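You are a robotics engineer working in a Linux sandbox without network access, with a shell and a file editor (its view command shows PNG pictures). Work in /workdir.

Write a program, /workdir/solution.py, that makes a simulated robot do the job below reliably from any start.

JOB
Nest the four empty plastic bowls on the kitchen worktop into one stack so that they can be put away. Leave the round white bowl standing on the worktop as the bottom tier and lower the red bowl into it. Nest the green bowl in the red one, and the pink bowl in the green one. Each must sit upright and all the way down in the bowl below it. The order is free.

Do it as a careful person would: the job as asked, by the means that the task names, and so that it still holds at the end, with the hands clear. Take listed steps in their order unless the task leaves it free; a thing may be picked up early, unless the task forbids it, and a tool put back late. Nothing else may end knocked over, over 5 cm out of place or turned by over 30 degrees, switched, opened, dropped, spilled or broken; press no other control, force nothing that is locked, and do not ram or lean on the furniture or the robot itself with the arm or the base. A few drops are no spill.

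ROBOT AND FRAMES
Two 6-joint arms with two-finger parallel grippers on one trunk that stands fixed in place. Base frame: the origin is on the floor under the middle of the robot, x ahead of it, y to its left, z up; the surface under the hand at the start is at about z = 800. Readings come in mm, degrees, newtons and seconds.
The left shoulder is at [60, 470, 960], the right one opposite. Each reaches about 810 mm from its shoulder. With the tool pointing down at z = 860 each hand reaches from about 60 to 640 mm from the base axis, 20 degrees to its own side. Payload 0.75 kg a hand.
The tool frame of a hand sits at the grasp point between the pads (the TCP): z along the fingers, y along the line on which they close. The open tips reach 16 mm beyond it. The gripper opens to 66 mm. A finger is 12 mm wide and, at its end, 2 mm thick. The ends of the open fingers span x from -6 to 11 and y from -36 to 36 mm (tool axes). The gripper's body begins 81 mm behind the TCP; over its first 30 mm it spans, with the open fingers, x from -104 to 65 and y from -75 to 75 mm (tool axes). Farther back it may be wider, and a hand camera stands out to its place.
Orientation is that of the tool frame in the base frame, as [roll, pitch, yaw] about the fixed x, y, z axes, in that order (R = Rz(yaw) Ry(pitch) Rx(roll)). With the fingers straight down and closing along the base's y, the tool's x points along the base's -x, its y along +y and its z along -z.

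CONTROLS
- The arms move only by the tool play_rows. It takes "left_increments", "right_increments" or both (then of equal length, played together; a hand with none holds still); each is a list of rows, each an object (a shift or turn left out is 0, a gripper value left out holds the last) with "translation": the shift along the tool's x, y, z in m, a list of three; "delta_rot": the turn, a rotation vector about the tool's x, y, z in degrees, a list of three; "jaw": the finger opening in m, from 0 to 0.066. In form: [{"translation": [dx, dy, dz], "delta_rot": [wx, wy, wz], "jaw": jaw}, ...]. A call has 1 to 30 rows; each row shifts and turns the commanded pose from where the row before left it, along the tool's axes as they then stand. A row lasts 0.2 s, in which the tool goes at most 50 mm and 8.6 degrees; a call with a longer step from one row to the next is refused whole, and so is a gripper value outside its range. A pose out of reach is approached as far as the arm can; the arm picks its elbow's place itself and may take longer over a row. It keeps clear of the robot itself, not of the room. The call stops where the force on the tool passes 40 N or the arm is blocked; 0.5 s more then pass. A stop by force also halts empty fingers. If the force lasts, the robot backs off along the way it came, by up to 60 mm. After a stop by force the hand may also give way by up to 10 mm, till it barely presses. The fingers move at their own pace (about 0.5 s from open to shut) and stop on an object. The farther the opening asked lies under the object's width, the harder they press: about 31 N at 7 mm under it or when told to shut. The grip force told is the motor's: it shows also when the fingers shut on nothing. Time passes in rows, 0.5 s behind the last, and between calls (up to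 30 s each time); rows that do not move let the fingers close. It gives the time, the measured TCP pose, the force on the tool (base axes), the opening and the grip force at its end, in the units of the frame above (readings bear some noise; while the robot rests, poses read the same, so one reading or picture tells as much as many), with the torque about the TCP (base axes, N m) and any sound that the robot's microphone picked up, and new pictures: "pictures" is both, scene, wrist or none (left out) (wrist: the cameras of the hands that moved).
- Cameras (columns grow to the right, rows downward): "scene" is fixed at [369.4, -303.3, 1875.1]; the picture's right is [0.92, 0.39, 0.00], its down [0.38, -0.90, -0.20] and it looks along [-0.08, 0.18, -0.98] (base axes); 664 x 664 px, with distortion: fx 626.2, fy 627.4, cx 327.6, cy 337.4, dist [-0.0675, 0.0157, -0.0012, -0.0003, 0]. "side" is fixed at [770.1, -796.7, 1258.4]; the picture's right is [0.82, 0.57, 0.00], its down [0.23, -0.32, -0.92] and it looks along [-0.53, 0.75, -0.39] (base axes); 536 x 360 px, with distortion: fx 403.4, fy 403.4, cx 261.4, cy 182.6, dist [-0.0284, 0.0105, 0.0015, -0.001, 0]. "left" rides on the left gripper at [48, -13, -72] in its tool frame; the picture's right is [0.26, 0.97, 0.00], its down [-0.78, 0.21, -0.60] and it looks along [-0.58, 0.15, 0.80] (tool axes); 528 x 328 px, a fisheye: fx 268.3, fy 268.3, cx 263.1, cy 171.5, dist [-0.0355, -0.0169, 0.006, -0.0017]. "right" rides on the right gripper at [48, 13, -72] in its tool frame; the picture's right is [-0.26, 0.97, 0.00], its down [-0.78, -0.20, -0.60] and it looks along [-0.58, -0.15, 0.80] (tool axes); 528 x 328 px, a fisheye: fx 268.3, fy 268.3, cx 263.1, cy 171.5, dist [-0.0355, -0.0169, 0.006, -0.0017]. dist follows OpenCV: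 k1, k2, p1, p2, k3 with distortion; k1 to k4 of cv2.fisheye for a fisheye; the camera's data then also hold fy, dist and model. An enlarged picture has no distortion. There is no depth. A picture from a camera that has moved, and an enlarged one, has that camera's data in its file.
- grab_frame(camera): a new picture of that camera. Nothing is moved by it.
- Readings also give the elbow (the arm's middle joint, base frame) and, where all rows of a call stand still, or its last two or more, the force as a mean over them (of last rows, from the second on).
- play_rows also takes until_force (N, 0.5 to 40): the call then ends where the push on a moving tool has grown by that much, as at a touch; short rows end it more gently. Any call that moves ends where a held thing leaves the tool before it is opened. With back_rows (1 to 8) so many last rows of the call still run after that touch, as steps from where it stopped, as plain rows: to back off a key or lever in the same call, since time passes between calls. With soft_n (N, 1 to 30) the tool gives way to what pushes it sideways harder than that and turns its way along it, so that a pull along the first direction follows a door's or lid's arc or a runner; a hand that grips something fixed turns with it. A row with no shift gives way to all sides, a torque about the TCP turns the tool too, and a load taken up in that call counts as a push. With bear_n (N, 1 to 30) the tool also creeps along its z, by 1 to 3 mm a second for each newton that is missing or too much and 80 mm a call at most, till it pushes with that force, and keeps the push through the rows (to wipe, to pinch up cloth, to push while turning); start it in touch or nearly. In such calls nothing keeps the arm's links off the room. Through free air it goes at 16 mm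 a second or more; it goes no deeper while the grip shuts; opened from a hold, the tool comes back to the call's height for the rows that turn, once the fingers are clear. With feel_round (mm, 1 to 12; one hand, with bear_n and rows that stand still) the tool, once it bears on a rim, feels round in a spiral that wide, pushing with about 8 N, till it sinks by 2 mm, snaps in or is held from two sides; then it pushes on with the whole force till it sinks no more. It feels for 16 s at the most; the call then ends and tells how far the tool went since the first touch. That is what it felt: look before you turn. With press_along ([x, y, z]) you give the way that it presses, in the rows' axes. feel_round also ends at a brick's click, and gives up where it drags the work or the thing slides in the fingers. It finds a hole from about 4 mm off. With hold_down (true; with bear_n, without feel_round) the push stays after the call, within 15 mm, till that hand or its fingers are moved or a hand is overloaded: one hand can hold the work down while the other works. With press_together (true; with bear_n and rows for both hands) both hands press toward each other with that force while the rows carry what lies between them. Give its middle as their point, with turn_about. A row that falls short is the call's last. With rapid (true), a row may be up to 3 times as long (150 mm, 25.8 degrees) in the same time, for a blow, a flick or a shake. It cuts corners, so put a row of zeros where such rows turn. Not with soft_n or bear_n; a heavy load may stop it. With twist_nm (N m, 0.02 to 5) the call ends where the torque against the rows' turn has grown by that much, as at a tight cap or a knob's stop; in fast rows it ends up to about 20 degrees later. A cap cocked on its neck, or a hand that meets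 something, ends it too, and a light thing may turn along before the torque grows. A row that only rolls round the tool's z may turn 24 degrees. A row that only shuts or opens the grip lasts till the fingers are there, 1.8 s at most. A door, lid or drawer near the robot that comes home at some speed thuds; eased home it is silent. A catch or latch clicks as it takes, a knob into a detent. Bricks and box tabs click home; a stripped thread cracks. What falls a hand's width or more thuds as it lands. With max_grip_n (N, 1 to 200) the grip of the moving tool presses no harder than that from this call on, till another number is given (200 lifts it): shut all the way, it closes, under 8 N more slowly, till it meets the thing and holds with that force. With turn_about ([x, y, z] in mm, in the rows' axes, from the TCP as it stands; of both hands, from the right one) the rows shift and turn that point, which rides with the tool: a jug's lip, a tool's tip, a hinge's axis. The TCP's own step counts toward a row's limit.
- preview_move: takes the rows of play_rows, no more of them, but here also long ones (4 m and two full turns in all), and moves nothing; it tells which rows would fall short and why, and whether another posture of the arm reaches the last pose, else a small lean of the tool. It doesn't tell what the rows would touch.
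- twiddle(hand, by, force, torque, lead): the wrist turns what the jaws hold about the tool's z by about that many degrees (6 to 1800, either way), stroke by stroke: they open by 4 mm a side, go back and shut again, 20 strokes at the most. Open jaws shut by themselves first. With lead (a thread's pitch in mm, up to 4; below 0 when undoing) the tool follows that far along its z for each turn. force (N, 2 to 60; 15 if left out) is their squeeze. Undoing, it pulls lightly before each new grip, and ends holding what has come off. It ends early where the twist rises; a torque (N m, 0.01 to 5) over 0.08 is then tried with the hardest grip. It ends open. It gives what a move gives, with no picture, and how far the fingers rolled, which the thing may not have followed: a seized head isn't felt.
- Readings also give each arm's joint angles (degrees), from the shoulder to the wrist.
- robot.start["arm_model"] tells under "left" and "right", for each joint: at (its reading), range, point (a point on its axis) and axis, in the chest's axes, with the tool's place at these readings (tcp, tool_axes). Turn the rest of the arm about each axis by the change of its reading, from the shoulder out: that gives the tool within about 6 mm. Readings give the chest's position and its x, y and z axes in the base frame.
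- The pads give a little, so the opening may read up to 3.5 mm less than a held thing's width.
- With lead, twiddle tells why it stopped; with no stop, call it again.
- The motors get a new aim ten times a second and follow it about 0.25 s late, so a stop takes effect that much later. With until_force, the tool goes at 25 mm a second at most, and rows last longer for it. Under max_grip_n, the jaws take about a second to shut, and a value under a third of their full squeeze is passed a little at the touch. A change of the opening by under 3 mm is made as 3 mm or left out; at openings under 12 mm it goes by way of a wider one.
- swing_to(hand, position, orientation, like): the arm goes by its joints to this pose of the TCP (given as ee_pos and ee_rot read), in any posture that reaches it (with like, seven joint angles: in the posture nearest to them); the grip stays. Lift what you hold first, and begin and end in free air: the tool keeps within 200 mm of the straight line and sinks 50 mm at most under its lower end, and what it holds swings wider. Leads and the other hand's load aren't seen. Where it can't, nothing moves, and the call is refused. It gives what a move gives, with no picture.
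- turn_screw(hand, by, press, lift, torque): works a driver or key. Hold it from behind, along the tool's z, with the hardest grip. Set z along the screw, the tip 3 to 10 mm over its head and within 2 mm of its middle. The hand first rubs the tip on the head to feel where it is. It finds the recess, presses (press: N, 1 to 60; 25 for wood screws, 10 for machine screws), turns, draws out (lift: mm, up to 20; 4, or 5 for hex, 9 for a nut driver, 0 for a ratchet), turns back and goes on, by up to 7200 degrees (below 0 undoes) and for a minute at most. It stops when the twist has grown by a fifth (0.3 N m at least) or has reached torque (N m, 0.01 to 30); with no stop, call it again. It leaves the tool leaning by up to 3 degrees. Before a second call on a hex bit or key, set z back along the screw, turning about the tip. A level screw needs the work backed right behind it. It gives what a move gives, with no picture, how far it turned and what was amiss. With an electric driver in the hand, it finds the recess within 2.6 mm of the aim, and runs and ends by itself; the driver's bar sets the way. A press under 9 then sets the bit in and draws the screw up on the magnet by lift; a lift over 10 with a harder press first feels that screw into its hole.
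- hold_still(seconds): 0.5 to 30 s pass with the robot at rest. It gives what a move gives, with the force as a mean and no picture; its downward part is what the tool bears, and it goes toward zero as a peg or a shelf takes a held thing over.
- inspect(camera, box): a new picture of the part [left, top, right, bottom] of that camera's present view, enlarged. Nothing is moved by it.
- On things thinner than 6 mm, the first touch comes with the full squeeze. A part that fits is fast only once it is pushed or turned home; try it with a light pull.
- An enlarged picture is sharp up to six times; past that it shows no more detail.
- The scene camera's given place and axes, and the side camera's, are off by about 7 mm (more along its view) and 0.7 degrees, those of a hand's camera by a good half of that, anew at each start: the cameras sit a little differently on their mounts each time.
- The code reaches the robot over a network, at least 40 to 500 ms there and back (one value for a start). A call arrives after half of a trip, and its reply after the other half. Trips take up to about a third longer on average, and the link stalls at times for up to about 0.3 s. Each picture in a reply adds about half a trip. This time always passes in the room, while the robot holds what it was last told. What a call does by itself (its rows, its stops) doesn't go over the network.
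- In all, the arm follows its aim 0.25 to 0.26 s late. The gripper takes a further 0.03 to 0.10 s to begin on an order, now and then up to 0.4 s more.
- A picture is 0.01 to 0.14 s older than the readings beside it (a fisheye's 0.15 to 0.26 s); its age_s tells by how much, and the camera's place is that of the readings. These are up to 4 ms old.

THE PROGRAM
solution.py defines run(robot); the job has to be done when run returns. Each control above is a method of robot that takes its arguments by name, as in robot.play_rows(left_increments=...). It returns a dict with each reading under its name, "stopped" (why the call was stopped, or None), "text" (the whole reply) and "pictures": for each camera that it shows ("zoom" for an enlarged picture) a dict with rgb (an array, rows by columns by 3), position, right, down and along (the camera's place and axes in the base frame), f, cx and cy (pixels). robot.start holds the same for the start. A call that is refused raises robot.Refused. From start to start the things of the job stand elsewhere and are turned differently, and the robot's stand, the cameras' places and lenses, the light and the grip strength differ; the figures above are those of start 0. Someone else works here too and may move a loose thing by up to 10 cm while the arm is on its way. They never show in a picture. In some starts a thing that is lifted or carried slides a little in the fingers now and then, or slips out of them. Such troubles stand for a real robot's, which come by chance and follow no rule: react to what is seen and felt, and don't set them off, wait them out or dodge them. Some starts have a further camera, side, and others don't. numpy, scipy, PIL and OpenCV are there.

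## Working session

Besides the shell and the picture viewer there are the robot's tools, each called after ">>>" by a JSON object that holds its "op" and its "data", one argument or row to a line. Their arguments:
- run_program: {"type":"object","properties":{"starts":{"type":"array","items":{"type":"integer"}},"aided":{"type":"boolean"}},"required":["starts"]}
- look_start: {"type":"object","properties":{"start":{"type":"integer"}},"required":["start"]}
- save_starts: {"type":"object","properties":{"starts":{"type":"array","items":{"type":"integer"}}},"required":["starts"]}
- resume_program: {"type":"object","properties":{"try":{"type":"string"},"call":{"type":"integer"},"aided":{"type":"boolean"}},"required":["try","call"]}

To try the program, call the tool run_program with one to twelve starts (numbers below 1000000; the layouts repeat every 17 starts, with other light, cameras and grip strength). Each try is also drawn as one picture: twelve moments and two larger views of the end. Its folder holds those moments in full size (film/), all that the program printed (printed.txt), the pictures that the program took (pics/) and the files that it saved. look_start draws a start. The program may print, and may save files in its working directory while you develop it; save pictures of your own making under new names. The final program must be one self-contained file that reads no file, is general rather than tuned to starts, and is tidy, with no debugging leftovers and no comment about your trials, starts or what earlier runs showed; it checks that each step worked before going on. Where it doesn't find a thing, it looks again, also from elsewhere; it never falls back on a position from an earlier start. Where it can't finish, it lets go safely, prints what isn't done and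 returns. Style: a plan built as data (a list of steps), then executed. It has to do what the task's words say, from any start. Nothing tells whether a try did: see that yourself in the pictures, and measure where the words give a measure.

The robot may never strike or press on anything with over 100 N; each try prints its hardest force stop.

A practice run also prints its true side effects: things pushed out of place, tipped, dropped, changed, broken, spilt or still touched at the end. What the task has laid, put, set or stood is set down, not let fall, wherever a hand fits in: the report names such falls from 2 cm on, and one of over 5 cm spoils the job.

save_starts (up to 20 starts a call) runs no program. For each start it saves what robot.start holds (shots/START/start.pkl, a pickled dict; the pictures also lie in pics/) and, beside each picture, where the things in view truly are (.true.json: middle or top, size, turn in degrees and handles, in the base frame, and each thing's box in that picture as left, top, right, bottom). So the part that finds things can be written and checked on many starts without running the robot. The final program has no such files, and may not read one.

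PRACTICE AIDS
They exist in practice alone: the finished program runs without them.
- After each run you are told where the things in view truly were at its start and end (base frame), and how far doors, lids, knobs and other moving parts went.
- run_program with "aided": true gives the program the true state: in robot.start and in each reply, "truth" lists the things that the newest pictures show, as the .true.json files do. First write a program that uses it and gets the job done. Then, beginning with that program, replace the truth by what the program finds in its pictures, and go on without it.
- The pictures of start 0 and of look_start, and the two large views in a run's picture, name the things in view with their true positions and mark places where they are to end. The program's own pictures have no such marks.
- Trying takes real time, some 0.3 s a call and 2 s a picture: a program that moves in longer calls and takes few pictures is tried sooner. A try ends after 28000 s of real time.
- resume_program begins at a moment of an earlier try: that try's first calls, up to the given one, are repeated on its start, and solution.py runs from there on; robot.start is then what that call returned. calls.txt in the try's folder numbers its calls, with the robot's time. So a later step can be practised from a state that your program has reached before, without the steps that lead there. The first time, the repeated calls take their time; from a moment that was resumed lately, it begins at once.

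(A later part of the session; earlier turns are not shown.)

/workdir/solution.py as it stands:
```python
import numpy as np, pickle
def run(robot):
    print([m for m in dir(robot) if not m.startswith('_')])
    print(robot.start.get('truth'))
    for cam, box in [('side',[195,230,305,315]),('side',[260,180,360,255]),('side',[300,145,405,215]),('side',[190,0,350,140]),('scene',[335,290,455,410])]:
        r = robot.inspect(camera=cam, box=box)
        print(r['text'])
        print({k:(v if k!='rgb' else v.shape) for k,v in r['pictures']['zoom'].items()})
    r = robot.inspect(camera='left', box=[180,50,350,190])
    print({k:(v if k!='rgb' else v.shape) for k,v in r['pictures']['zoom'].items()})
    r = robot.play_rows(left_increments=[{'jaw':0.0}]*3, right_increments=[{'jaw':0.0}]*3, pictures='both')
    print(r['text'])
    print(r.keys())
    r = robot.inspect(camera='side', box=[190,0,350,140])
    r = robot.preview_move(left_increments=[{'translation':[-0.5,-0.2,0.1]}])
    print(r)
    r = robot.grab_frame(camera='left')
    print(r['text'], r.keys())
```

>>> {"op": "run_program", "data": {
  "starts": [0],
  "aided": true
}}

```text
start 0: the program ran to its end; ended at 4 s after 10 calls; force stops 0; side effects: none; picture: runs/002_start0/film.png
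truly, at the start (base frame, mm): soup bowl middle [414.0, -336.0, 830.0], turned -141.0 degrees; soup bowl middle [405.0, -100.0, 836.0], turned -90.0 degrees; dessert bowl middle [383.0, 89.0, 828.0], turned -85.0 degrees; coconut bowl middle [400.0, 250.0, 831.0], turned -90.0 degrees
truly, at the end (base frame, mm): soup bowl middle [414.0, -336.0, 830.0], turned -141.0 degrees; soup bowl middle [405.0, -100.0, 836.0], turned -90.0 degrees; dessert bowl middle [383.0, 89.0, 828.0], turned -85.0 degrees; coconut bowl middle [400.0, 250.0, 831.0], turned -90.0 degrees
14, 0.1951, 0.5928]), 'along': array([ 0.5702,  0.1626, -0.8052]), 'f': 735.5, 'cx': 257.4, 'cy': 426.4, 'age_s': 0.199, 'rgb': (528, 528, 3)}
clock: 2.8
left_ee_pos: [283.3, 64.6, 1055.7]
left_ee_rot: [179.3, -0.3, 179.9]
left_ft_force: [5.8, -8.7, 6.1]
left_mean force: [5.74, -10.01, 6.75]
left_moment: [0.19, 0.2, -0.01]
left_width: 0.0
left_grip_force: 24.1
left_joint angles: [61.2, 22.1, 0.0, 60.2, 0.0, 98.4, 61.0]
left_elbow: [140.9, 322.9, 1214.9]
right_ee_pos: [338.7, -245.0, 1106.8]
right_ee_rot: [-179.7, -0.6, -179.9]
right_ft_force: [0.2, -0.4, 0.4]
right_mean force: [1.26, 0.46, 0.87]
right_moment: [0.14, 0.03, 0.05]
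right_width: 0.0
right_grip_force: 23.3
right_joint angles: [38.9, 0.9, 0.0, 80.0, 0.1, 99.8, 38.8]
right_elbow: [109.9, -430.0, 1259.1]
left joints allow a turn about the tool's z of: [230.0, -110.0]
right joints allow a turn about the tool's z of: [130.0, -210.0]
chest position: [0.0, -0.2, 960.0]
chest axes: [[1.0, 0.0, 0.0], [0.0, 1.0, 0.0], [0.0, 0.0, 1.0]]
dict_keys(['stopped', 'text', 'clock', 'left_ee_pos', 'left_ee_rot', 'left_ft_force', 'left_mean force', 'left_moment', 'left_width', 'left_grip_force', 'left_joint angles', 'left_elbow', 'right_ee_pos', 'right_ee_rot', 'right_ft_force', 'right_mean force', 'right_moment', 'right_width', 'right_grip_force', 'right_joint angles', 'right_elbow', "left joints allow a turn about the tool's z of", "right joints allow a turn about the tool's z of", 'chest position', 'chest axes', 'truth', 'pictures'])
{'stopped': None, 'text': 'left hand would fall short: row 1 (row 1: the arm is stretched; short by 456.0 mm and 0.0 degrees; no clear posture reaches the last pose from here)', 'left hand would fall short': 'row 1 (row 1: the arm is stretched; short by 456.0 mm and 0.0 degrees; no clear posture reaches the last pose from here)', 'truth': [{'name': 'soup bowl', 'centre': [414.0, -336.0, 830.0], 'size': [150.0, 143.0, 59.0], 'yaw': -141.0, 'tilt': 0, 'foot_top_z': [800.0, 859.0]}, {'name': 'soup bowl', 'centre': [405.0, -100.0, 836.0], 'size': [170.0, 162.0, 71.0], 'yaw': -90.0, 'tilt': 0, 'foot_top_z': [800.0, 871.0]}, {'name': 'dessert bowl', 'centre': [383.0, 89.0, 828.0], 'size': [140.0, 133.0, 56.0], 'yaw': -85.0, 'tilt': 0, 'foot_top_z': [800.0, 856.0]}, {'name': 'coconut bowl', 'centre': [400.0, 250.0, 831.0], 'size': [144.0, 137.0, 61.0], 'yaw': -90.0, 'tilt': 0, 'foot_top_z': [800.0, 861.0]}], 'pictures': {}}
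taken dict_keys(['stopped', 'text', 'taken', 'truth', 'pictures'])
```

```bash
cd /workdir; ls -R runs/002_start0; head -c 2500 runs/002_start0/printed.txt; cat runs/002_start0/calls.txt; python3 -c "
import cv2,glob,numpy as np
f=sorted(glob.glob('runs/002_start0/pics/*zoom*.png'))
print(f)
ims=[cv2.resize(cv2.imread(x),(520,520)) for x in f]
while len(ims)<9: ims.append(np.zeros_like(ims[0]))
cv2.imwrite('pics/m.png',np.vstack([np.hstack(ims[r*3:r*3+3]) for r in range(3)]))
"
```

```text
runs/002_start0:
calls.txt
film
film.png
pics
printed.txt
solution.py

runs/002_start0/film:
00_0s.png
01_0s.png
02_0s.png
03_3s.png
04_3s.png
05_3s.png
06_3s.png
07_3s.png
08_3s.png
09_4s.png
10_4s.png
11_4s.png

runs/002_start0/pics:
000_left.json
000_left.png
000_right.json
000_right.png
000_scene.json
000_scene.png
000_side.json
000_side.png
001_zoom.json
001_zoom.png
002_zoom.json
002_zoom.png
003_zoom.json
003_zoom.png
004_zoom.json
004_zoom.png
005_zoom.json
005_zoom.png
006_zoom.json
006_zoom.png
007_left.json
007_left.png
007_right.json
007_right.png
007_scene.json
007_scene.png
008_zoom.json
008_zoom.png
010_left.json
010_left.png
['Refused', 'start']
[{'name': 'soup bowl', 'centre': [414.0, -336.0, 830.0], 'size': [150.0, 143.0, 59.0], 'yaw': -141.0, 'tilt': 0, 'foot_top_z': [800.0, 859.0]}, {'name': 'soup bowl', 'centre': [405.0, -100.0, 836.0], 'size': [170.0, 162.0, 71.0], 'yaw': -90.0, 'tilt': 0, 'foot_top_z': [800.0, 871.0]}, {'name': 'dessert bowl', 'centre': [383.0, 89.0, 828.0], 'size': [140.0, 133.0, 56.0], 'yaw': -85.0, 'tilt': 0, 'foot_top_z': [800.0, 856.0]}, {'name': 'coconut bowl', 'centre': [400.0, 250.0, 831.0], 'size': [144.0, 137.0, 61.0], 'yaw': -90.0, 'tilt': 0, 'foot_top_z': [800.0, 861.0]}]
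4.19 times; it has an f, cx and cy of its own
{'position': array([ 770.1, -796.7, 1258.4]), 'right': array([0.8204, 0.5718, 0.    ]), 'down': array([ 0.2253, -0.3232, -0.9191]), 'along': array([-0.5256,  0.754 , -0.3939]), 'f': 1690.0, 'cx': 315.5, 'cy': -198.5, 'age_s': 0.076, 'rgb': (357, 536, 3)}
4.76 times; it has an f, cx and cy of its own
{'position': array([ 770.1, -796.7, 1258.4]), 'right': array([0.8204, 0.5718, 0.    ]), 'down': array([ 0.2253, -0.3232, -0.9191]), 'along': array([-0.5256,  0.754 , -0.3939]), 'f': 1918.4, 'cx': 36.1, 'cy': 12.3, 'age_s': 0.076, 'rgb': (357, 536, 3)}
5.07 times; it has an f, cx and cy of its own
{'position': array([ 770.1, -796.7, 1258.4]), 'right': array([0.8204, 0.5718, 0.    ]), 'down': array([ 0.2253, -0.3232, -0.9191]), 'along': array([-0.5256,  0.754 , -0.3939]), 'f': 2045.7, 'cx': -195.9, 'cy': 192.2, 'age_s': 0.065, 'rgb': (357, 536, 3)}
2.52 times; it has an f, cx and cy of its own
{'position': array([ 770.1, -796.7, 1258.4]), 'right': array([0.8204, 0.5718, 0.    ]), 'down': array([ 0.2253, -0.3232, -0.9191]), 'along': array([-0.5256,  0.754 , -0.3939]), 'f': 1017.8, 'cx': 245.6, 'cy': 464.8, 'age_s': 0.044, 'rgb': (357, 536, 3)}
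5.51 times; it has an f, cx and cy of its own
{'position': array([ 369.4, -303.3, 1875.1]), 'right': array([0.9201, 0.3917, 0.    ]), 'down': array([ 0.3839, -0.902 , -0.1976]), 'along': array([-0.0774,  0.1818, -0.9803]), 'f': 3448.4, 'cx': -40.7, 'cy': 262.1, 'age_s': 0.052, 'rgb': (664, 664, 3)}
{'position': array([ 234.5,   51.8, 1129.1]), 'right': array([-0.2535,  0.9673,  0.0159]), 'down': array([0.7814, 0.1951, 0.5928]), 'along': array([ 0.5702,  0.1626, -0.8052]), 'f': 735.5, 'cx': 257.4, 'cy': 426.4, 'age_s': 0.199, 'rgb': (528, 528, 3)}
clock: 2.8
left_ee_pos: [283.3, 64.6, 1055.7]
left_ee_rot: [179.3, -0.3, 179.9]
left_ft_force: [5.8, -8.7, 6.1]
left_mean force: [5.74, -10.01, 6.75]
lef1 0.1 s inspect
2 0.3 s inspect
3 0.5 s inspect
4 0.7 s inspect
5 0.9 s inspect
6 1.1 s inspect
7 2.8 s play_rows
8 3.1 s inspect
9 3.4 s preview_move
10 3.5 s grab_frame
['runs/002_start0/pics/001_zoom.png', 'runs/002_start0/pics/002_zoom.png', 'runs/002_start0/pics/003_zoom.png', 'runs/002_start0/pics/004_zoom.png', 'runs/002_start0/pics/005_zoom.png', 'runs/002_start0/pics/006_zoom.png', 'runs/002_start0/pics/008_zoom.png']
```

View /workdir/pics/m.png

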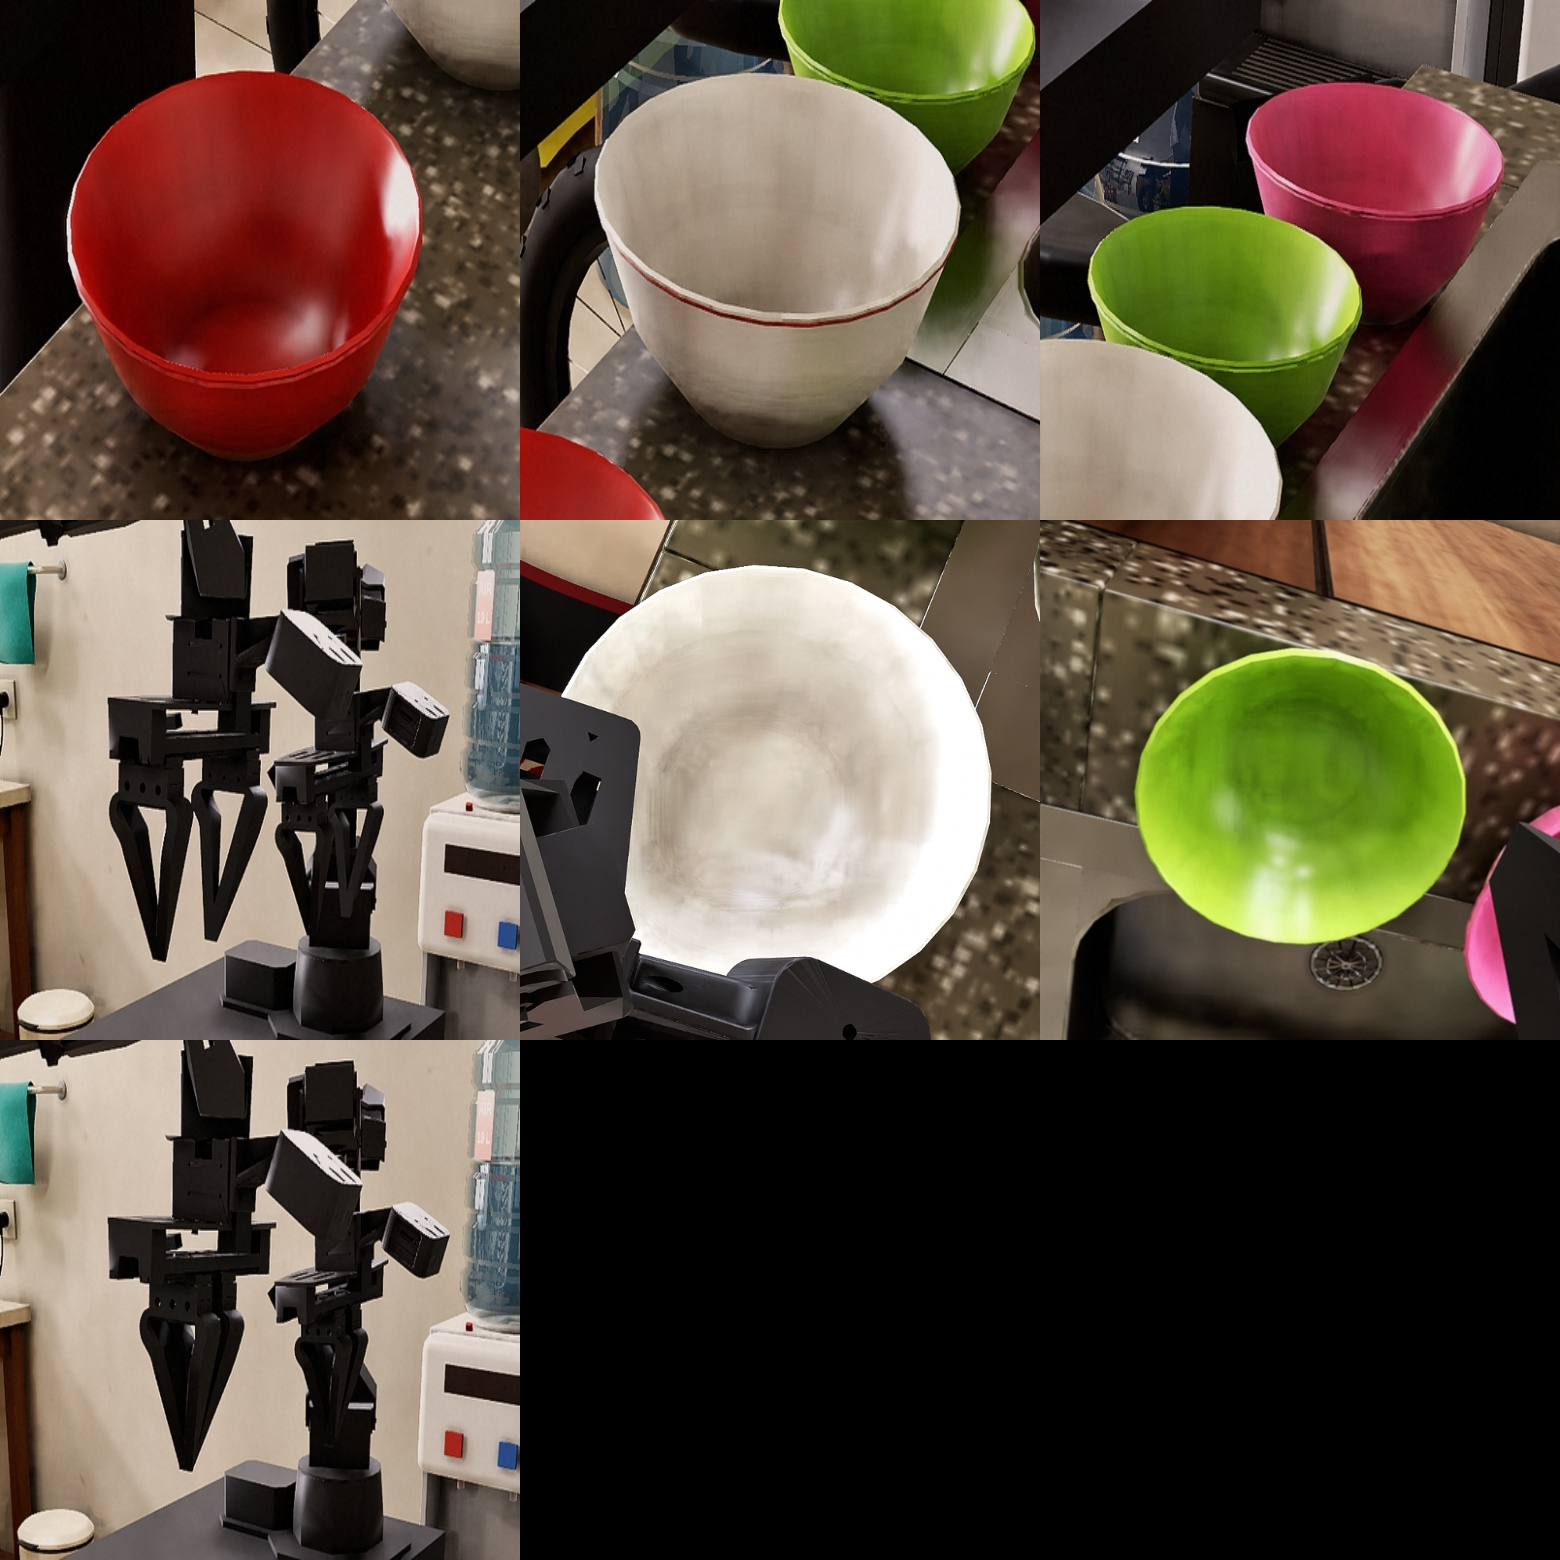

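```bash
cd /workdir; mkdir -p dev; cat > dev/prof.py <<'EOF'
import cv2, json, numpy as np
def load(p):
    c=json.load(open(p+'.json')); c={k:np.array(v) if isinstance(v,list) else v for k,v in c.items()}
    c['bgr']=cv2.imread(p+'.png'); return c
def proj(c,P):
    d=P-c['position']; z=d@c['along']
    return np.stack([c['cx']+c['f']*(d@c['right'])/z, c['cy']+c['f']*(d@c['down'])/z],-1)
a=np.linspace(0,2*np.pi,100)
def circ(x,y,z,r): return np.stack([x+r*np.cos(a),y+r*np.sin(a),z+0*a],1)
ims=[]
for n,(x,y,h,r) in [('001',(414,-336,59,72)),('002',(405,-100,71,82)),('003',(383,89,56,67))]:
    c=load(f'runs/002_start0/pics/{n}_zoom')
    im=cv2.resize(c['bgr'],None,fx=1.5,fy=1.5)
    for z,rr in [(800+h,r),(800,r*.42)]:
        cv2.polylines(im,[(proj(c,circ(x,y,z,rr))*1.5).astype(np.int32)],True,(255,255,0),1)
    if n=='003':
        cv2.polylines(im,[(proj(c,circ(400,250,861,69))*1.5).astype(np.int32)],True,(255,255,0),1)
    ims.append(im)
c=load('runs/002_start0/pics/008_zoom');ims.append(cv2.resize(c['bgr'],None,fx=1.5,fy=1.5))
cv2.imwrite('pics/m.png',np.vstack([np.hstack(ims[:2]),np.hstack(ims[2:])]))
EOF
python3 dev/prof.py
```

```text
(no output)
```

View /workdir/pics/m.png

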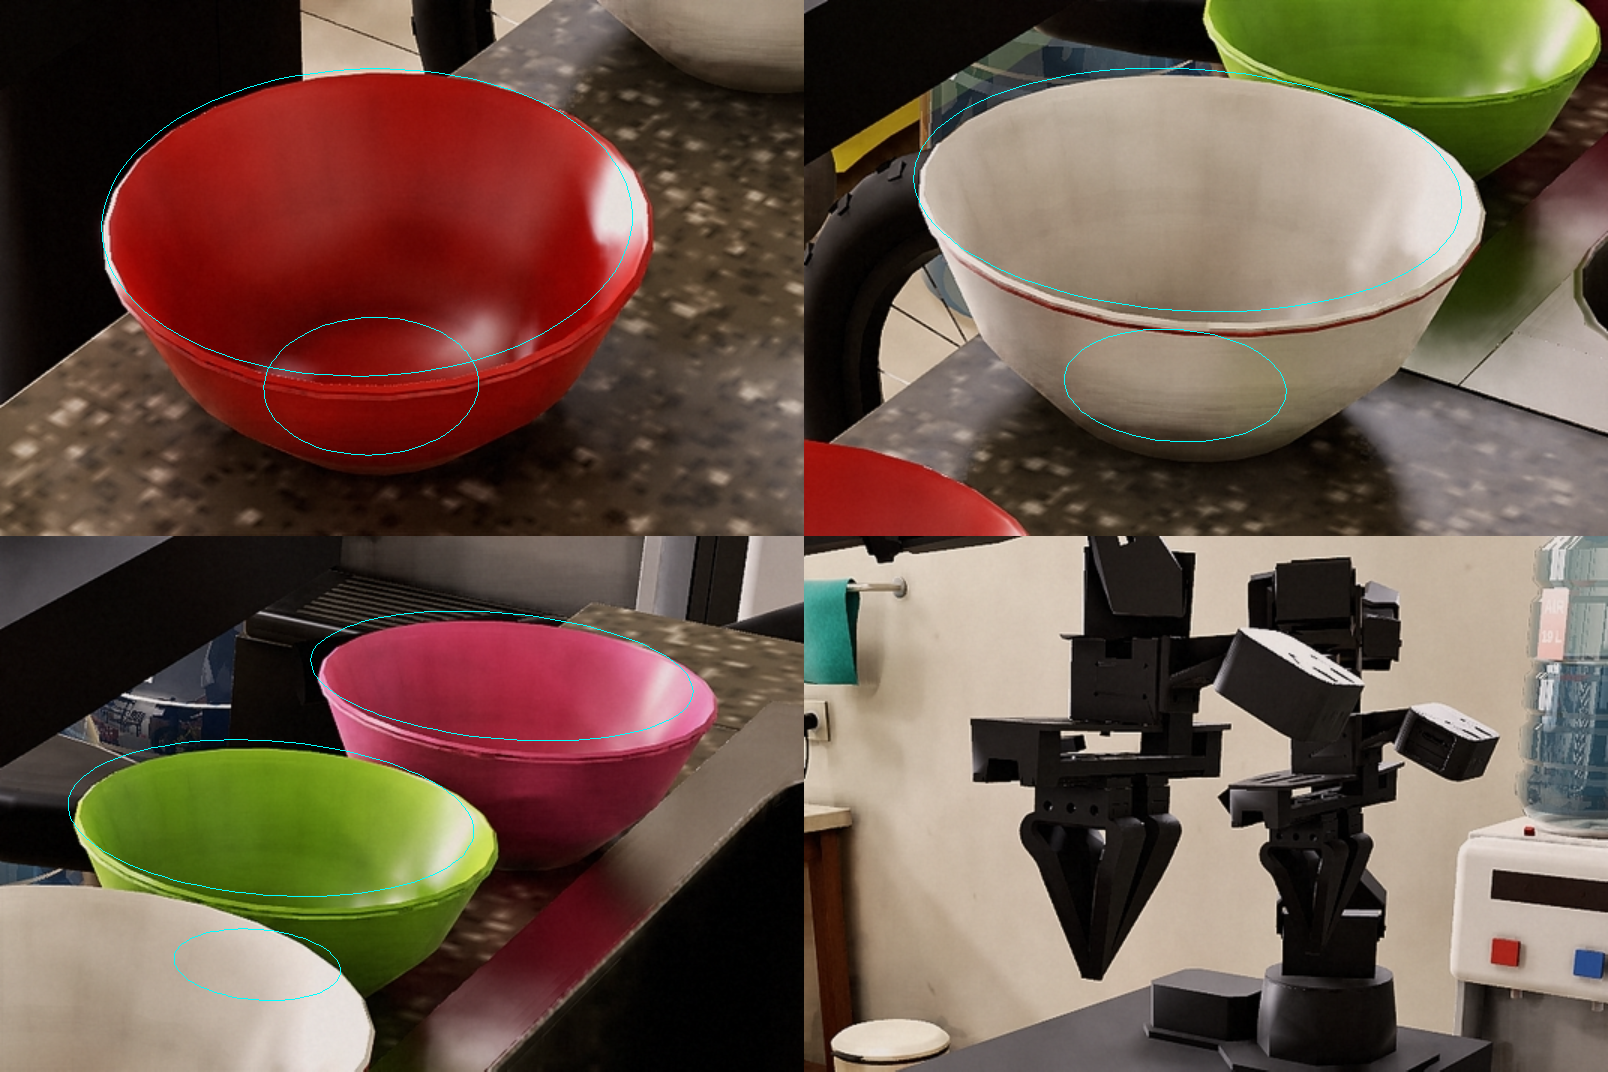

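```bash
cd /workdir; cat > dev/base0.py <<'EOF'
import numpy as np, pickle
from scipy.spatial.transform import Rotation as Rot
np.set_printoptions(precision=1, suppress=True, linewidth=200)
UP=np.array([0,0,1.])
def unit(v): return v/np.linalg.norm(v)
class R:
    def __init__(s, robot):
        s.robot=robot; s.last=robot.start; s.cmd={h:s.pose(h) for h in ('left','right')}; s.log=[]
    def pose(s,h):
        return np.array(s.last[h+'_ee_pos'],float), Rot.from_euler('xyz',s.last[h+'_ee_rot'],degrees=True).as_matrix()
    def play(s,h,rows,tag='',**kw):
        r=s.robot.play_rows(**{h+'_increments':rows},**kw); s.last=r
        p,Q=s.cmd[h]
        for row in rows:
            p=p+Q@np.array(row.get('translation',[0,0,0]))*1000; Q=Q@Rot.from_rotvec(row.get('delta_rot',[0,0,0]),degrees=True).as_matrix()
        s.cmd[h]=(p,Q); pm,Qm=s.pose(h)
        print(tag,h,'t',r['clock'],'pos',pm,'meas-cmd',pm-p,Rot.from_matrix(Qm@Q.T).as_rotvec(degrees=True),'F',r[h+'_ft_force'],'w',r[h+'_width'],r[h+'_grip_force'],'q',r[h+'_joint angles'],r['stopped'])
        s.log.append((tag,h,r))
        return r
    def move(s,h,p1,Q1,jaw=None,step=30,turn=7,tag='',**kw):
        p0,Q0=s.pose(h)
        w=Rot.from_matrix(Q0.T@Q1).as_rotvec(degrees=True)
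        n=max(1,int(np.ceil(max(np.linalg.norm(p1-p0)/step,np.linalg.norm(w)/turn))))
        rows=[];Q=Q0
        for i in range(n):
            row={'translation':(Q.T@(p1-p0)/n/1000).tolist(),'delta_rot':(w/n).tolist()}
            if jaw is not None: row['jaw']=jaw/1000
            rows.append(row);Q=Q@Rot.from_rotvec(w/n,degrees=True).as_matrix()
        while len(rows)>30: s.play(h,rows[:30],tag); rows=rows[30:]
        return s.play(h,rows,tag,**kw)
    def truth(s):
        for t in s.last.get('truth',[]):
            if 'bowl' in t['name']: print('    ',t['name'],t['centre'],t['tilt'],t['foot_top_z'])
def grasp(c,n,rad,u,h,tilt=24,depth=8,sign=None):
    u=unit(u-n*(u@n)); t=np.radians(tilt)
    z=u*np.sin(t)-n*np.cos(t); y=u*np.cos(t)+n*np.sin(t)
    if sign is None: sign=1 if h=='left' else -1
    y=y*sign
    return c-u*(rad-1.5)+z*depth, np.column_stack([np.cross(y,z),y,z])
SH={'left':np.array([60,470,960.]),'right':np.array([60,-470,960.])}
EOF
cat dev/base0.py > solution.py; cat >> solution.py <<'EOF'
def run(robot):
    b=R(robot)
    for h,c,rad,dst in [('right',np.array([414,-336,859.]),75,np.array([405,-100,866.])),('left',np.array([383,89,856.]),70,np.array([405,-100,871.]))]:
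        u=unit((c-SH[h])*[1,1,0])
        p,Q=grasp(c,UP,rad,u,h)
        p0,Q0=b.pose(h)
        half=Rot.from_rotvec([0,0,80 if h=='right' else -80],degrees=True).as_matrix()@Q0
        b.move(h,(p0+p-Q[:,2]*120)/2,half,tag='half')
        b.move(h,p-Q[:,2]*120,Q,tag='hi')
        b.move(h,p-Q[:,2]*120,Q,tag='hi2',pictures='both')
        b.move(h,p-Q[:,2]*50,Q,jaw=40,tag='pre')
        b.move(h,p-Q[:,2]*50,Q,tag='pre2')
        b.move(h,p-Q[:,2]*50,Q,tag='pre3',pictures='both')
        b.move(h,p,Q,step=10,tag='down',pictures='both'); b.truth()
        b.play(h,[{'jaw':0.}],tag='shut',pictures='both'); b.truth()
        b.move(h,p+UP*95,Q,step=15,tag='lift',pictures='both'); b.truth()
        u=unit((dst-SH[h])*[1,1,0])
        p,Q=grasp(dst,UP,rad,u,h)
        b.move(h,p+UP*85,Q,step=20,tag='carry')
        b.move(h,p+UP*85,Q,step=20,tag='carry2',pictures='both'); b.truth()
        b.move(h,p+UP*30,Q,step=10,tag='low',pictures='both'); b.truth()
        b.move(h,p+UP*10,Q,step=5,tag='low',pictures='both'); b.truth()
        b.move(h,p,Q,step=5,tag='low',pictures='both'); b.truth()
        b.play(h,[{'jaw':0.012}],tag='open',pictures='both'); b.truth()
        b.move(h,p-Q[:,2]*60,Q,step=8,tag='out',pictures='both'); b.truth()
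        b.move(h,p-u*200+UP*150,Q,tag='away',pictures='both'); b.truth()
    pickle.dump(b.log,open('log.pkl','wb'))
EOF
```

```text
(no output)
```

>>> {"op": "run_program", "data": {
  "starts": [0],
  "aided": true
}}

```text
start 0: the program ran to its end; ended at 59 s after 34 calls; force stops 0; side effects: none; picture: runs/003_start0/film.png
truly, at the start (base frame, mm): soup bowl middle [414.0, -336.0, 830.0], turned -141.0 degrees; soup bowl middle [405.0, -100.0, 836.0], turned -90.0 degrees; dessert bowl middle [383.0, 89.0, 828.0], turned -85.0 degrees; coconut bowl middle [400.0, 250.0, 831.0], turned -90.0 degrees
truly, at the end (base frame, mm): soup bowl middle [383.0, -88.0, 835.0], turned -103.0 degrees; soup bowl middle [384.0, -89.0, 836.0], turned -83.0 degrees; dessert bowl middle [383.0, -88.0, 837.0], turned -104.0 degrees; coconut bowl middle [400.0, 250.0, 831.0], turned -90.0 degrees
up bowl [385.0, -116.0, 836.0] 0 [800.0, 871.0]
     dessert bowl [397.0, -112.0, 932.0] 10 [889.0, 976.0]
     coconut bowl [400.0, 250.0, 831.0] 0 [800.0, 861.0]
low left t 49.8 pos [370.9 -47.1 898.2] meas-cmd [-1.5 -2.1  7.6] [-0.4 -0.1 -0.4] F [2.1, -4.7, 4.8] w 2.3 30.9 q [59.0, 38.0, 0.0, 67.3, 0.1, 50.4, -90.2] None
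     soup bowl [384.0, -117.0, 835.0] 1 [803.0, 866.0]
     soup bowl [385.0, -116.0, 836.0] 0 [800.0, 871.0]
     dessert bowl [396.0, -112.0, 880.0] 10 [837.0, 923.0]
     coconut bowl [400.0, 250.0, 831.0] 0 [800.0, 861.0]
low left t 51.5 pos [372.3 -44.9 875.4] meas-cmd [-0.4 -3.   9.3] [-0.6 -0.5 -0.4] F [2.5, -5.1, 5.4] w 2.3 31.0 q [58.9, 39.2, 0.0, 69.7, -0.5, 46.7, -89.7] None
     soup bowl [384.0, -117.0, 835.0] 1 [803.0, 866.0]
     soup bowl [385.0, -116.0, 836.0] 0 [800.0, 871.0]
     dessert bowl [398.0, -110.0, 858.0] 10 [814.0, 901.0]
     coconut bowl [400.0, 250.0, 831.0] 0 [800.0, 861.0]
low left t 52.9 pos [371.3 -45.1 868. ] meas-cmd [-0.2 -4.  13.6] [-1.  -0.7 -0.3] F [-3.0, 1.6, 9.1] w 2.3 31.1 q [58.9, 39.7, 0.0, 70.3, -0.2, 45.6, -89.7] None
     soup bowl [386.0, -115.0, 836.0] 4 [800.0, 873.0]
     soup bowl [386.0, -113.0, 837.0] 2 [798.0, 877.0]
     dessert bowl [396.0, -111.0, 850.0] 10 [807.0, 893.0]
     coconut bowl [400.0, 250.0, 831.0] 0 [800.0, 861.0]
open left t 54.1 pos [371.3 -45.1 867.3] meas-cmd [-0.2 -4.  12.9] [-0.8 -0.8 -0.4] F [-2.8, 2.4, 7.8] w 12.2 0.0 q [58.9, 39.8, 0.0, 70.3, -0.2, 45.6, -89.9] None
     soup bowl [385.0, -112.0, 839.0] 9 [795.0, 884.0]
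     soup bowl [385.0, -110.0, 840.0] 7 [793.0, 887.0]
     dessert bowl [392.0, -109.0, 849.0] 9 [809.0, 888.0]
     coconut bowl [400.0, 250.0, 831.0] 0 [800.0, 861.0]
out left t 56.5 pos [358.1 -20.9 889.5] meas-cmd [ -1.2  -0.8 -16.6] [ 1.2  0.7 -0.3] F [10.8, -19.1, -4.0] w 12.5 0.0 q [58.6, 34.2, 0.0, 75.2, 0.2, 49.1, -90.2] None
     soup bowl [384.0, -88.0, 835.0] 2 [802.0, 867.0]
     soup bowl [384.0, -89.0, 836.0] 0 [800.0, 871.0]
     dessert bowl [387.0, -85.0, 841.0] 8 [802.0, 880.0]
     coconut bowl [400.0, 250.0, 831.0] 0 [800.0, 861.0]
away left t 58.9 pos [ 269.3  127.6 1021.1] meas-cmd [ 2.6 -2.2 -4.9] [ 0.4  0.1 -0.2] F [9.7, -12.1, 2.7] w 12.5 0.0 q [58.6, -6.8, 0.0, 108.9, -0.1, 52.9, -90.2] None
     soup bowl [383.0, -88.0, 835.0] 1 [803.0, 866.0]
     soup bowl [384.0, -89.0, 836.0] 0 [800.0, 871.0]
     dessert bowl [383.0, -88.0, 837.0] 1 [807.0, 867.0]
     coconut bowl [400.0, 250.0, 831.0] 0 [800.0, 861.0]
```

```bash
cd /workdir; grep -v coconut runs/003_start0/printed.txt | awk '/^ /{printf "%s", substr($0, index($0,"["))" | "; next}{print ""; print}' | head -62 | cut -c1-230; ls runs/003_start0/pics | grep png | tr '\n' ' '
```

```text
half right t 3.0 pos [ 321.1 -309.8 1032.1] meas-cmd [ 0.4  1.8 -2. ] [-0.4  0.6 -0.1] F [12.3, 8.5, 5.8] w 66.0 0.0 q [31.9, -9.1, 0.0, 105.5, -0.7, 84.4, -47.9] None

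hi right t 4.9 pos [ 303.6 -378.2  963.3] meas-cmd [0.5 1.3 0.6] [-0.2  0.3  0.3] F [10.7, 5.4, 3.9] w 66.0 0.0 q [20.3, -31.1, 0.0, 141.0, 0.5, 45.8, -91.0] None

hi2 right t 5.7 pos [ 303.  -378.9  961.8] meas-cmd [0.9 0.5 1.1] [ 0.3 -0.1  0. ] F [9.7, 1.5, 5.5] w 66.0 0.0 q [20.3, -31.3, 0.0, 141.5, 0.5, 45.2, -90.5] None

pre right t 7.1 pos [ 329.4 -367.7  902.1] meas-cmd [1.1 1.2 6. ] [ 0.7 -0.4 -0.2] F [1.5, -1.1, 7.5] w 39.9 0.1 q [20.7, -17.6, 0.0, 144.5, 0.3, 28.7, -90.1] None

pre2 right t 7.9 pos [ 330.  -367.8  896.9] meas-cmd [1.8 1.6 5.5] [ 0.6 -0.7  0.1] F [2.2, -0.9, 9.0] w 39.9 0.1 q [20.8, -16.7, 0.0, 144.9, -0.3, 27.5, -90.0] None

pre3 right t 8.8 pos [ 330.  -368.2  896.7] meas-cmd [2.6 1.4 4.8] [ 0.6 -1.1 -0.2] F [-0.1, -1.9, 4.4] w 39.9 0.1 q [20.9, -16.7, 0.0, 144.9, -0.8, 27.5, -89.1] None

down right t 10.6 pos [ 342.7 -362.   849.5] meas-cmd [-2.2  0.7  3. ] [ 0.  -0.   0.3] F [-7.3, -0.9, 4.5] w 39.9 0.1 q [20.9, -5.0, 0.0, 145.2, -0.3, 17.1, -90.1] None
[414.0, -336.0, 830.0] 0 [800.0, 859.0] | [405.0, -100.0, 836.0] 0 [800.0, 871.0] | [383.0, 89.0, 828.0] 0 [800.0, 856.0] | 
shut right t 11.8 pos [ 345.5 -361.8  849.9] meas-cmd [0.6 0.9 3.4] [ 0.2 -0.6  0.3] F [-6.2, -2.5, 6.5] w 2.6 31.2 q [20.8, -4.9, 0.0, 145.1, 0.0, 16.4, -90.5] None
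[406.0, -333.0, 832.0] 4 [795.0, 870.0] | [405.0, -100.0, 836.0] 0 [800.0, 871.0] | [383.0, 89.0, 828.0] 0 [800.0, 856.0] | 
lift right t 13.9 pos [ 344.9 -362.3  935.2] meas-cmd [-3.8 -0.9 -8. ] [-0.6  1.3  0.2] F [0.5, -1.6, -11.3] w 2.0 31.2 q [20.8, -17.5, 0.0, 136.2, -0.3, 39.3, -89.6] None
[406.0, -338.0, 910.0] 5 [873.0, 947.0] | [405.0, -100.0, 836.0] 0 [800.0, 871.0] | [383.0, 89.0, 828.0] 0 [800.0, 856.0] | 
carry right t 16.9 pos [ 360.1 -154.7  953.4] meas-cmd [-1.1 -4.1 -0.6] [-0.  -0.2 -0.1] F [-11.1, -10.5, -4.8] w 2.0 31.7 q [46.7, 3.2, 0.0, 110.9, -1.1, 40.6, -89.5] None

carry2 right t 17.8 pos [ 357.3 -150.5  944.4] meas-cmd [-0.9 -3.2  0.1] [-0.2 -0.3  0.1] F [-10.5, -11.8, -4.6] w 2.0 30.9 q [47.1, 4.7, 0.0, 110.3, -0.3, 41.1, -90.0] None
[402.0, -102.0, 920.0] 4 [884.0, 956.0] | [405.0, -100.0, 836.0] 0 [800.0, 871.0] | [383.0, 89.0, 828.0] 0 [800.0, 856.0] | 
low right t 19.7 pos [ 359.  -147.3  894.3] meas-cmd [1.3 0.7 5.7] [ 0.2 -0.5  0.3] F [2.5, 2.6, 6.0] w 2.0 31.8 q [47.2, 9.8, 0.0, 114.6, 0.1, 31.1, -90.1] None
[403.0, -97.0, 870.0] 3 [835.0, 905.0] | [405.0, -100.0, 836.0] 0 [800.0, 871.0] | [383.0, 89.0, 828.0] 0 [800.0, 856.0] | 
low right t 21.7 pos [ 358.3 -149.7  872.4] meas-cmd [2.8 2.4 9.3] [ 0.7 -0.9  0.4] F [1.6, 1.9, 11.7] w 2.0 30.9 q [47.0, 11.9, 0.0, 116.7, 0.2, 26.8, -90.3] None
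[401.0, -99.0, 849.0] 3 [815.0, 883.0] | [403.0, -101.0, 838.0] 3 [796.0, 879.0] | [383.0, 89.0, 828.0] 0 [800.0, 856.0] | 
low right t 23.1 pos [ 360.1 -148.8  869. ] meas-cmd [ 6.   5.2 19.6] [ 1.9 -1.6  0.1] F [1.1, -0.2, 20.8] w 2.3 31.6 q [46.8, 12.4, 0.0, 117.1, 0.4, 25.1, -90.3] None
[403.0, -98.0, 849.0] 3 [814.0, 885.0] | [402.0, -100.0, 838.0] 4 [794.0, 883.0] | [383.0, 89.0, 828.0] 0 [800.0, 856.0] | 
open right t 24.3 pos [ 356.6 -151.7  857. ] meas-cmd [2.5 2.3 7.6] [ 0.6 -0.7  0.2] F [2.2, 3.6, 8.4] w 12.2 0.0 q [47.1, 13.6, 0.0, 117.6, -0.4, 25.0, -89.4] None
[397.0, -100.0, 857.0] 20 [795.0, 919.0] | [396.0, -104.0, 846.0] 17 [778.0, 913.0] | [383.0, 89.0, 828.0] 0 [800.0, 856.0] | 
out right t 26.7 pos [ 338.9 -170.6  899.4] meas-cmd [ 0.2  0.3 -6.9] [-0.7  0.5 -0. ] F [10.9, 10.4, -4.5] w 12.5 0.8 q [47.1, 5.1, 0.0, 119.2, -0.4, 33.5, -89.4] None
[380.0, -122.0, 842.0] 11 [794.0, 890.0] | [385.0, -117.0, 836.0] 0 [800.0, 872.0] | [383.0, 89.0, 828.0] 0 [800.0, 856.0] | 
away right t 28.9 pos [ 222.1 -297.1 1013.7] meas-cmd [2.4 2.3 0.8] [-0.1 -0.4  0.3] F [7.0, 8.7, 5.0] w 12.2 0.0 q [46.8, -39.7, 0.0, 136.2, 0.0, 58.4, -90.7] None
[384.0, -117.0, 835.0] 1 [803.0, 866.0] | [385.0, -116.0, 836.0] 0 [800.0, 871.0] | [383.0, 89.0, 828.0] 0 [800.0, 856.0] | 
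half left t 32.1 pos [ 296.2  117.5 1000.6] meas-cmd [-0.1 -2.8 -7.3] [0.7 0.5 0.2] F [11.0, -17.8, 4.4] w 66.0 0.1 q [56.6, 14.0, 0.0, 82.9, -1.0, 84.2, -23.2] None

hi left t 34.7 pos [309.1 176.2 961.3] meas-cmd [-0.9 -2.1 -3.8] [0.5 0.8 0. ] F [9.6, -13.0, 1.0] w 66.0 0.0 q [49.5, -5.7, 0.0, 119.5, 0.6, 42.2, -90.7] None

hi2 left t 35.5 pos [310.  176.4 960.8] meas-cmd [-0.2 -1.7 -1.3] [ 0.   0.5 -0.2] F [8.8, -7.9, 1.6] w 66.0 0.1 q [49.4, -5.8, 0.0, 119.8, 0.4, 41.6, -90.8] None

pre left t 36.9 pos [327.4 155.8 902.8] meas-cmd [-1.1 -0.2  7. ] [-0.5 -0.2  0. ] F [-2.5, 4.3, 3.3] w 39.9 0.1 q [49.7, 4.2, 0.0, 120.5, -0.5, 30.4, -89.5] None

pre2 left t 37.9 pos [327.1 155.7 892.6] meas-cmd [-1.6  1.1  5.2] [-0.3 -0.3 -0.2] F [-6.7, 8.8, 2.0] w 39.9 0.0 q [49.7, 5.8, 0.0, 120.4, -0.3, 29.8, -90.1] None

pre3 left t 38.7 pos [327.7 154.6 892.7] meas-cmd [-1.6  1.5  3.6] [-0.3 -0.4 -0.3] F [-9.0, 10.9, -0.5] w 39.9 0.0 q [49.7, 5.9, 0.0, 120.2, -0.2, 29.9, -90.0] None

down left t 40.5 pos [339.8 138.6 849.4] meas-cmd [-2.4  1.   4.4] [-0.   0.1 -0. ] F [-8.5, 10.5, 3.2] w 39.9 0.1 q [49.8, 14.5, 0.0, 118.0, 0.0, 23.9, -89.7] None
[384.0, -117.0, 835.0] 1 [803.0, 866.0] | [385.0, -116.0, 836.0] 0 [800.0, 871.0] | [383.0, 89.0, 828.0] 0 [800.0, 856.0] | 
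shut left t 41.7 pos [341.5 136.9 849.8] meas-cmd [-0.7 -0.7  4.8] [-0.6 -0.3 -0.1] F [-2.2, 3.4, 4.4] w 2.6 30.2 q [49.7, 14.6, 0.0, 118.0, 0.6, 23.2, -90.3] None
[384.0, -117.0, 835.0] 1 [803.0, 866.0] | [385.0, -116.0, 836.0] 0 [800.0, 871.0] | [375.0, 77.0, 833.0] 9 [791.0, 875.0] | 
lift left t 43.9 pos [339.4 141.7 924.9] meas-cmd [ -2.6   3.3 -14. ] [1.3 1.3 0.2] F [0.5, 0.7, -11.4] w 2.3 31.1 q [49.7, 6.4, 0.0, 111.5, -0.2, 40.5, -89.7] None
[384.0, -117.0, 835.0] 1 [803.0, 866.0] | [385.0, -116.0, 836.0] 0 [800.0, 871.0] | [375.0, 84.0, 904.0] 9 [862.0, 947.0] | 
carry left t 46.6 pos [371.8 -43.5 969. ] meas-cmd [-0.8  3.5  1.4] [0.1 0.2 0.3] F [-12.1, 20.9, -6.4] w 2.3 31.3 q [58.9, 33.6, 0.0, 61.7, -0.6, 59.1, -89.7] None

carry2 left t 47.8 pos [370.9 -46.7 950.4] meas-cmd [-1.2  1.   3.1] [-0.1  0.  -0.1] F [-8.0, 13.8, -2.1] w 2.3 31.1 q [58.9, 35.7, 0.0, 61.3, 0.0, 58.8, -90.3] None
[384.0, -117.0, 835.0] 1 [803.0, 866.0] | [385.0, -116.0, 836.0] 0 [800.0, 871.0] | [397.0, -112.0, 932.0] 10 [889.0, 976.0] | 
low left t 49.8 pos [370.9 -47.1 898.2] meas-cmd [-1.5 -2.1  7.6] [-0.4 -0.1 -0.4] F [2.1, -4.7, 4.8] w 2.3 30.9 q [59.0, 38.0, 0.0, 67.3, 0.1, 50.4, -90.2] None
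[384.0, -117.0, 835.0] 1 [803.0, 866.0] | [385.0, -116.0, 836.0] 0 [800.0, 871.0] | [396.0, -112.0, 880.0] 10 [837.0, 923.0] | 
low left t 51.5 pos [372.3 -44.9 875.4] meas-cmd [-0.4 -3.   9.3] [-0.6 -0.5 -0.4] F [2.5, -5.1, 5.4] w 2.3 31.0 q [58.9, 39.2, 0.0, 69.7, -0.5, 46.7, -89.7] None
[384.0, -117.0, 835.0] 1 [803.0, 866.0] | [385.0, -116.0, 836.0] 0 [800.0, 871.0] | [398.0, -110.0, 858.0] 10 [814.0, 901.0] | 
low left t 52.9 pos [371.3 -45.1 868. ] meas-cmd [-0.2 -4.  13.6] [-1.  -0.7 -0.3] F [-3.0, 1.6, 9.1] w 2.3 31.1 q [58.9, 39.7, 0.0, 70.3, -0.2, 45.6, -89.7] None
000_left.png 000_right.png 000_scene.png 000_side.png 003_right.png 003_scene.png 006_right.png 006_scene.png 007_right.png 007_scene.png 008_right.png 008_scene.png 009_right.png 009_scene.png 011_right.png 011_scene.png 012_right.png 012_scene.png 013_right.png 013_scene.png 014_right.png 014_scene.png 015_right.png 015_scene.png 016_right.png 016_scene.png 017_right.png 017_scene.png 021_left.png 021_scene.png 024_left.png 024_scene.png 025_left.png 025_scene.png 026_left.png 026_scene.png 027_left.png 027_scene.png 029_left.png 029_scene.png 030_left.png 030_scene.png 031_left.png 031_scene.png 032_left.png 032_scene.png 033_left.png 033_scene.png 034_left.png 034_scene.png 035_left.png 035_scene.png 
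```

View /workdir/runs/003_start0/film.png

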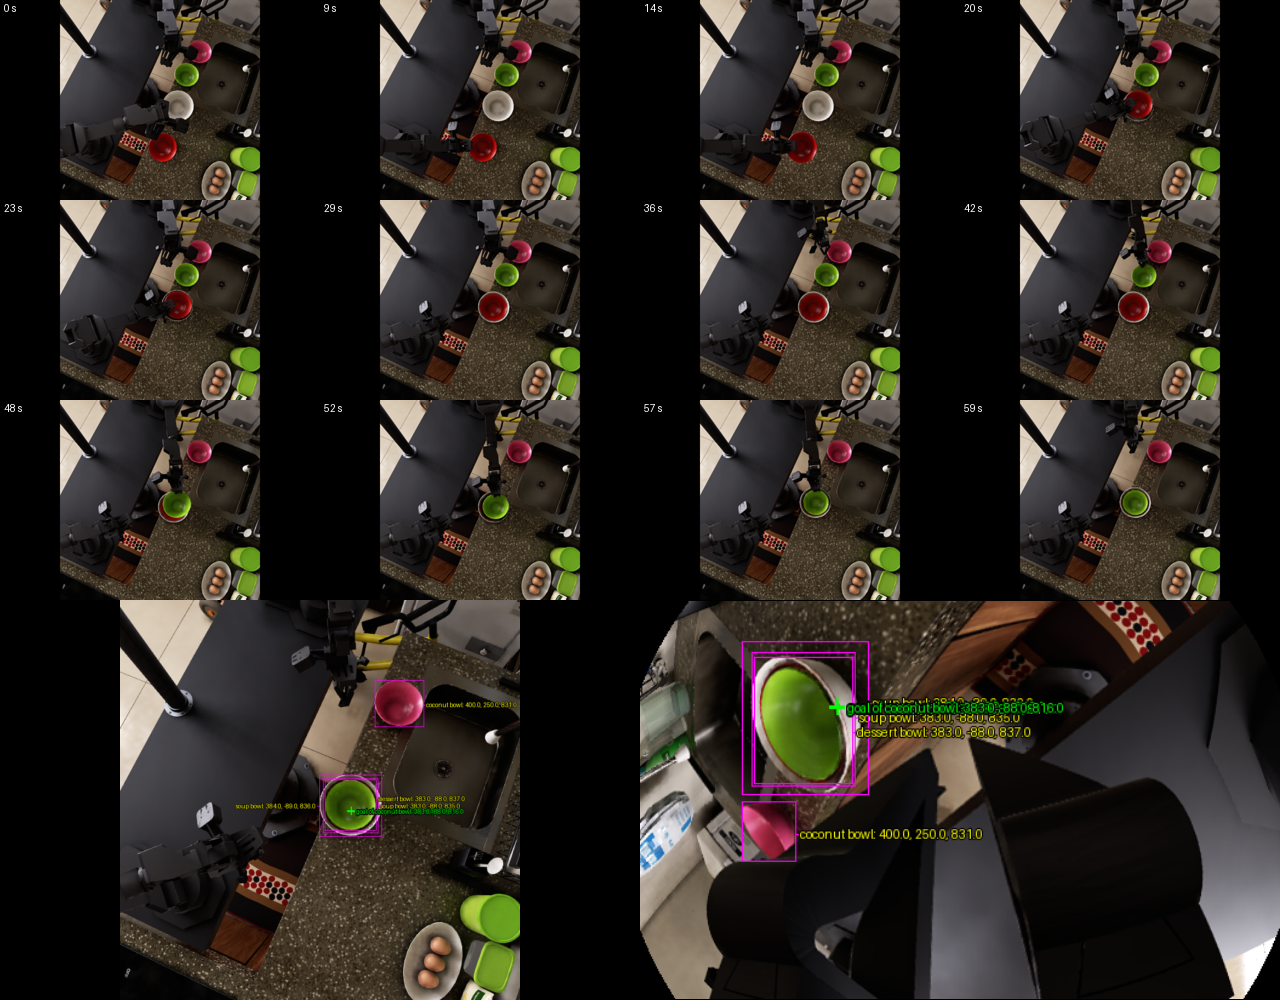

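```bash
cd /workdir; cat > dev/mont.py <<'EOF'
import sys,cv2,numpy as np
def mont(ims,cols,out='/workdir/pics/m.png',w=None):
    if w: ims=[cv2.resize(i,(w,int(w*i.shape[0]/i.shape[1])),interpolation=cv2.INTER_AREA) for i in ims]
    H=max(i.shape[0] for i in ims);W=max(i.shape[1] for i in ims)
    ims=[cv2.copyMakeBorder(i,0,H-i.shape[0],0,W-i.shape[1],0) for i in ims]
    while len(ims)%cols: ims.append(np.zeros_like(ims[0]))
    cv2.imwrite(out,np.vstack([np.hstack(ims[r:r+cols]) for r in range(0,len(ims),cols)]))
if __name__=='__main__':
    d=sys.argv[1]; ims=[]
    for n in sys.argv[3:]:
        im=cv2.imread(f'{d}/pics/{n}.png'); cv2.putText(im,n,(5,20),0,.6,(0,255,255),2); ims.append(im)
    mont(ims,int(sys.argv[2]))
EOF
python3 dev/mont.py runs/003_start0 3 003_right 006_right 007_right 009_right 011_right 012_right 021_left 024_left 026_left 029_left 030_left 034_left
```

```text
(no output)
```

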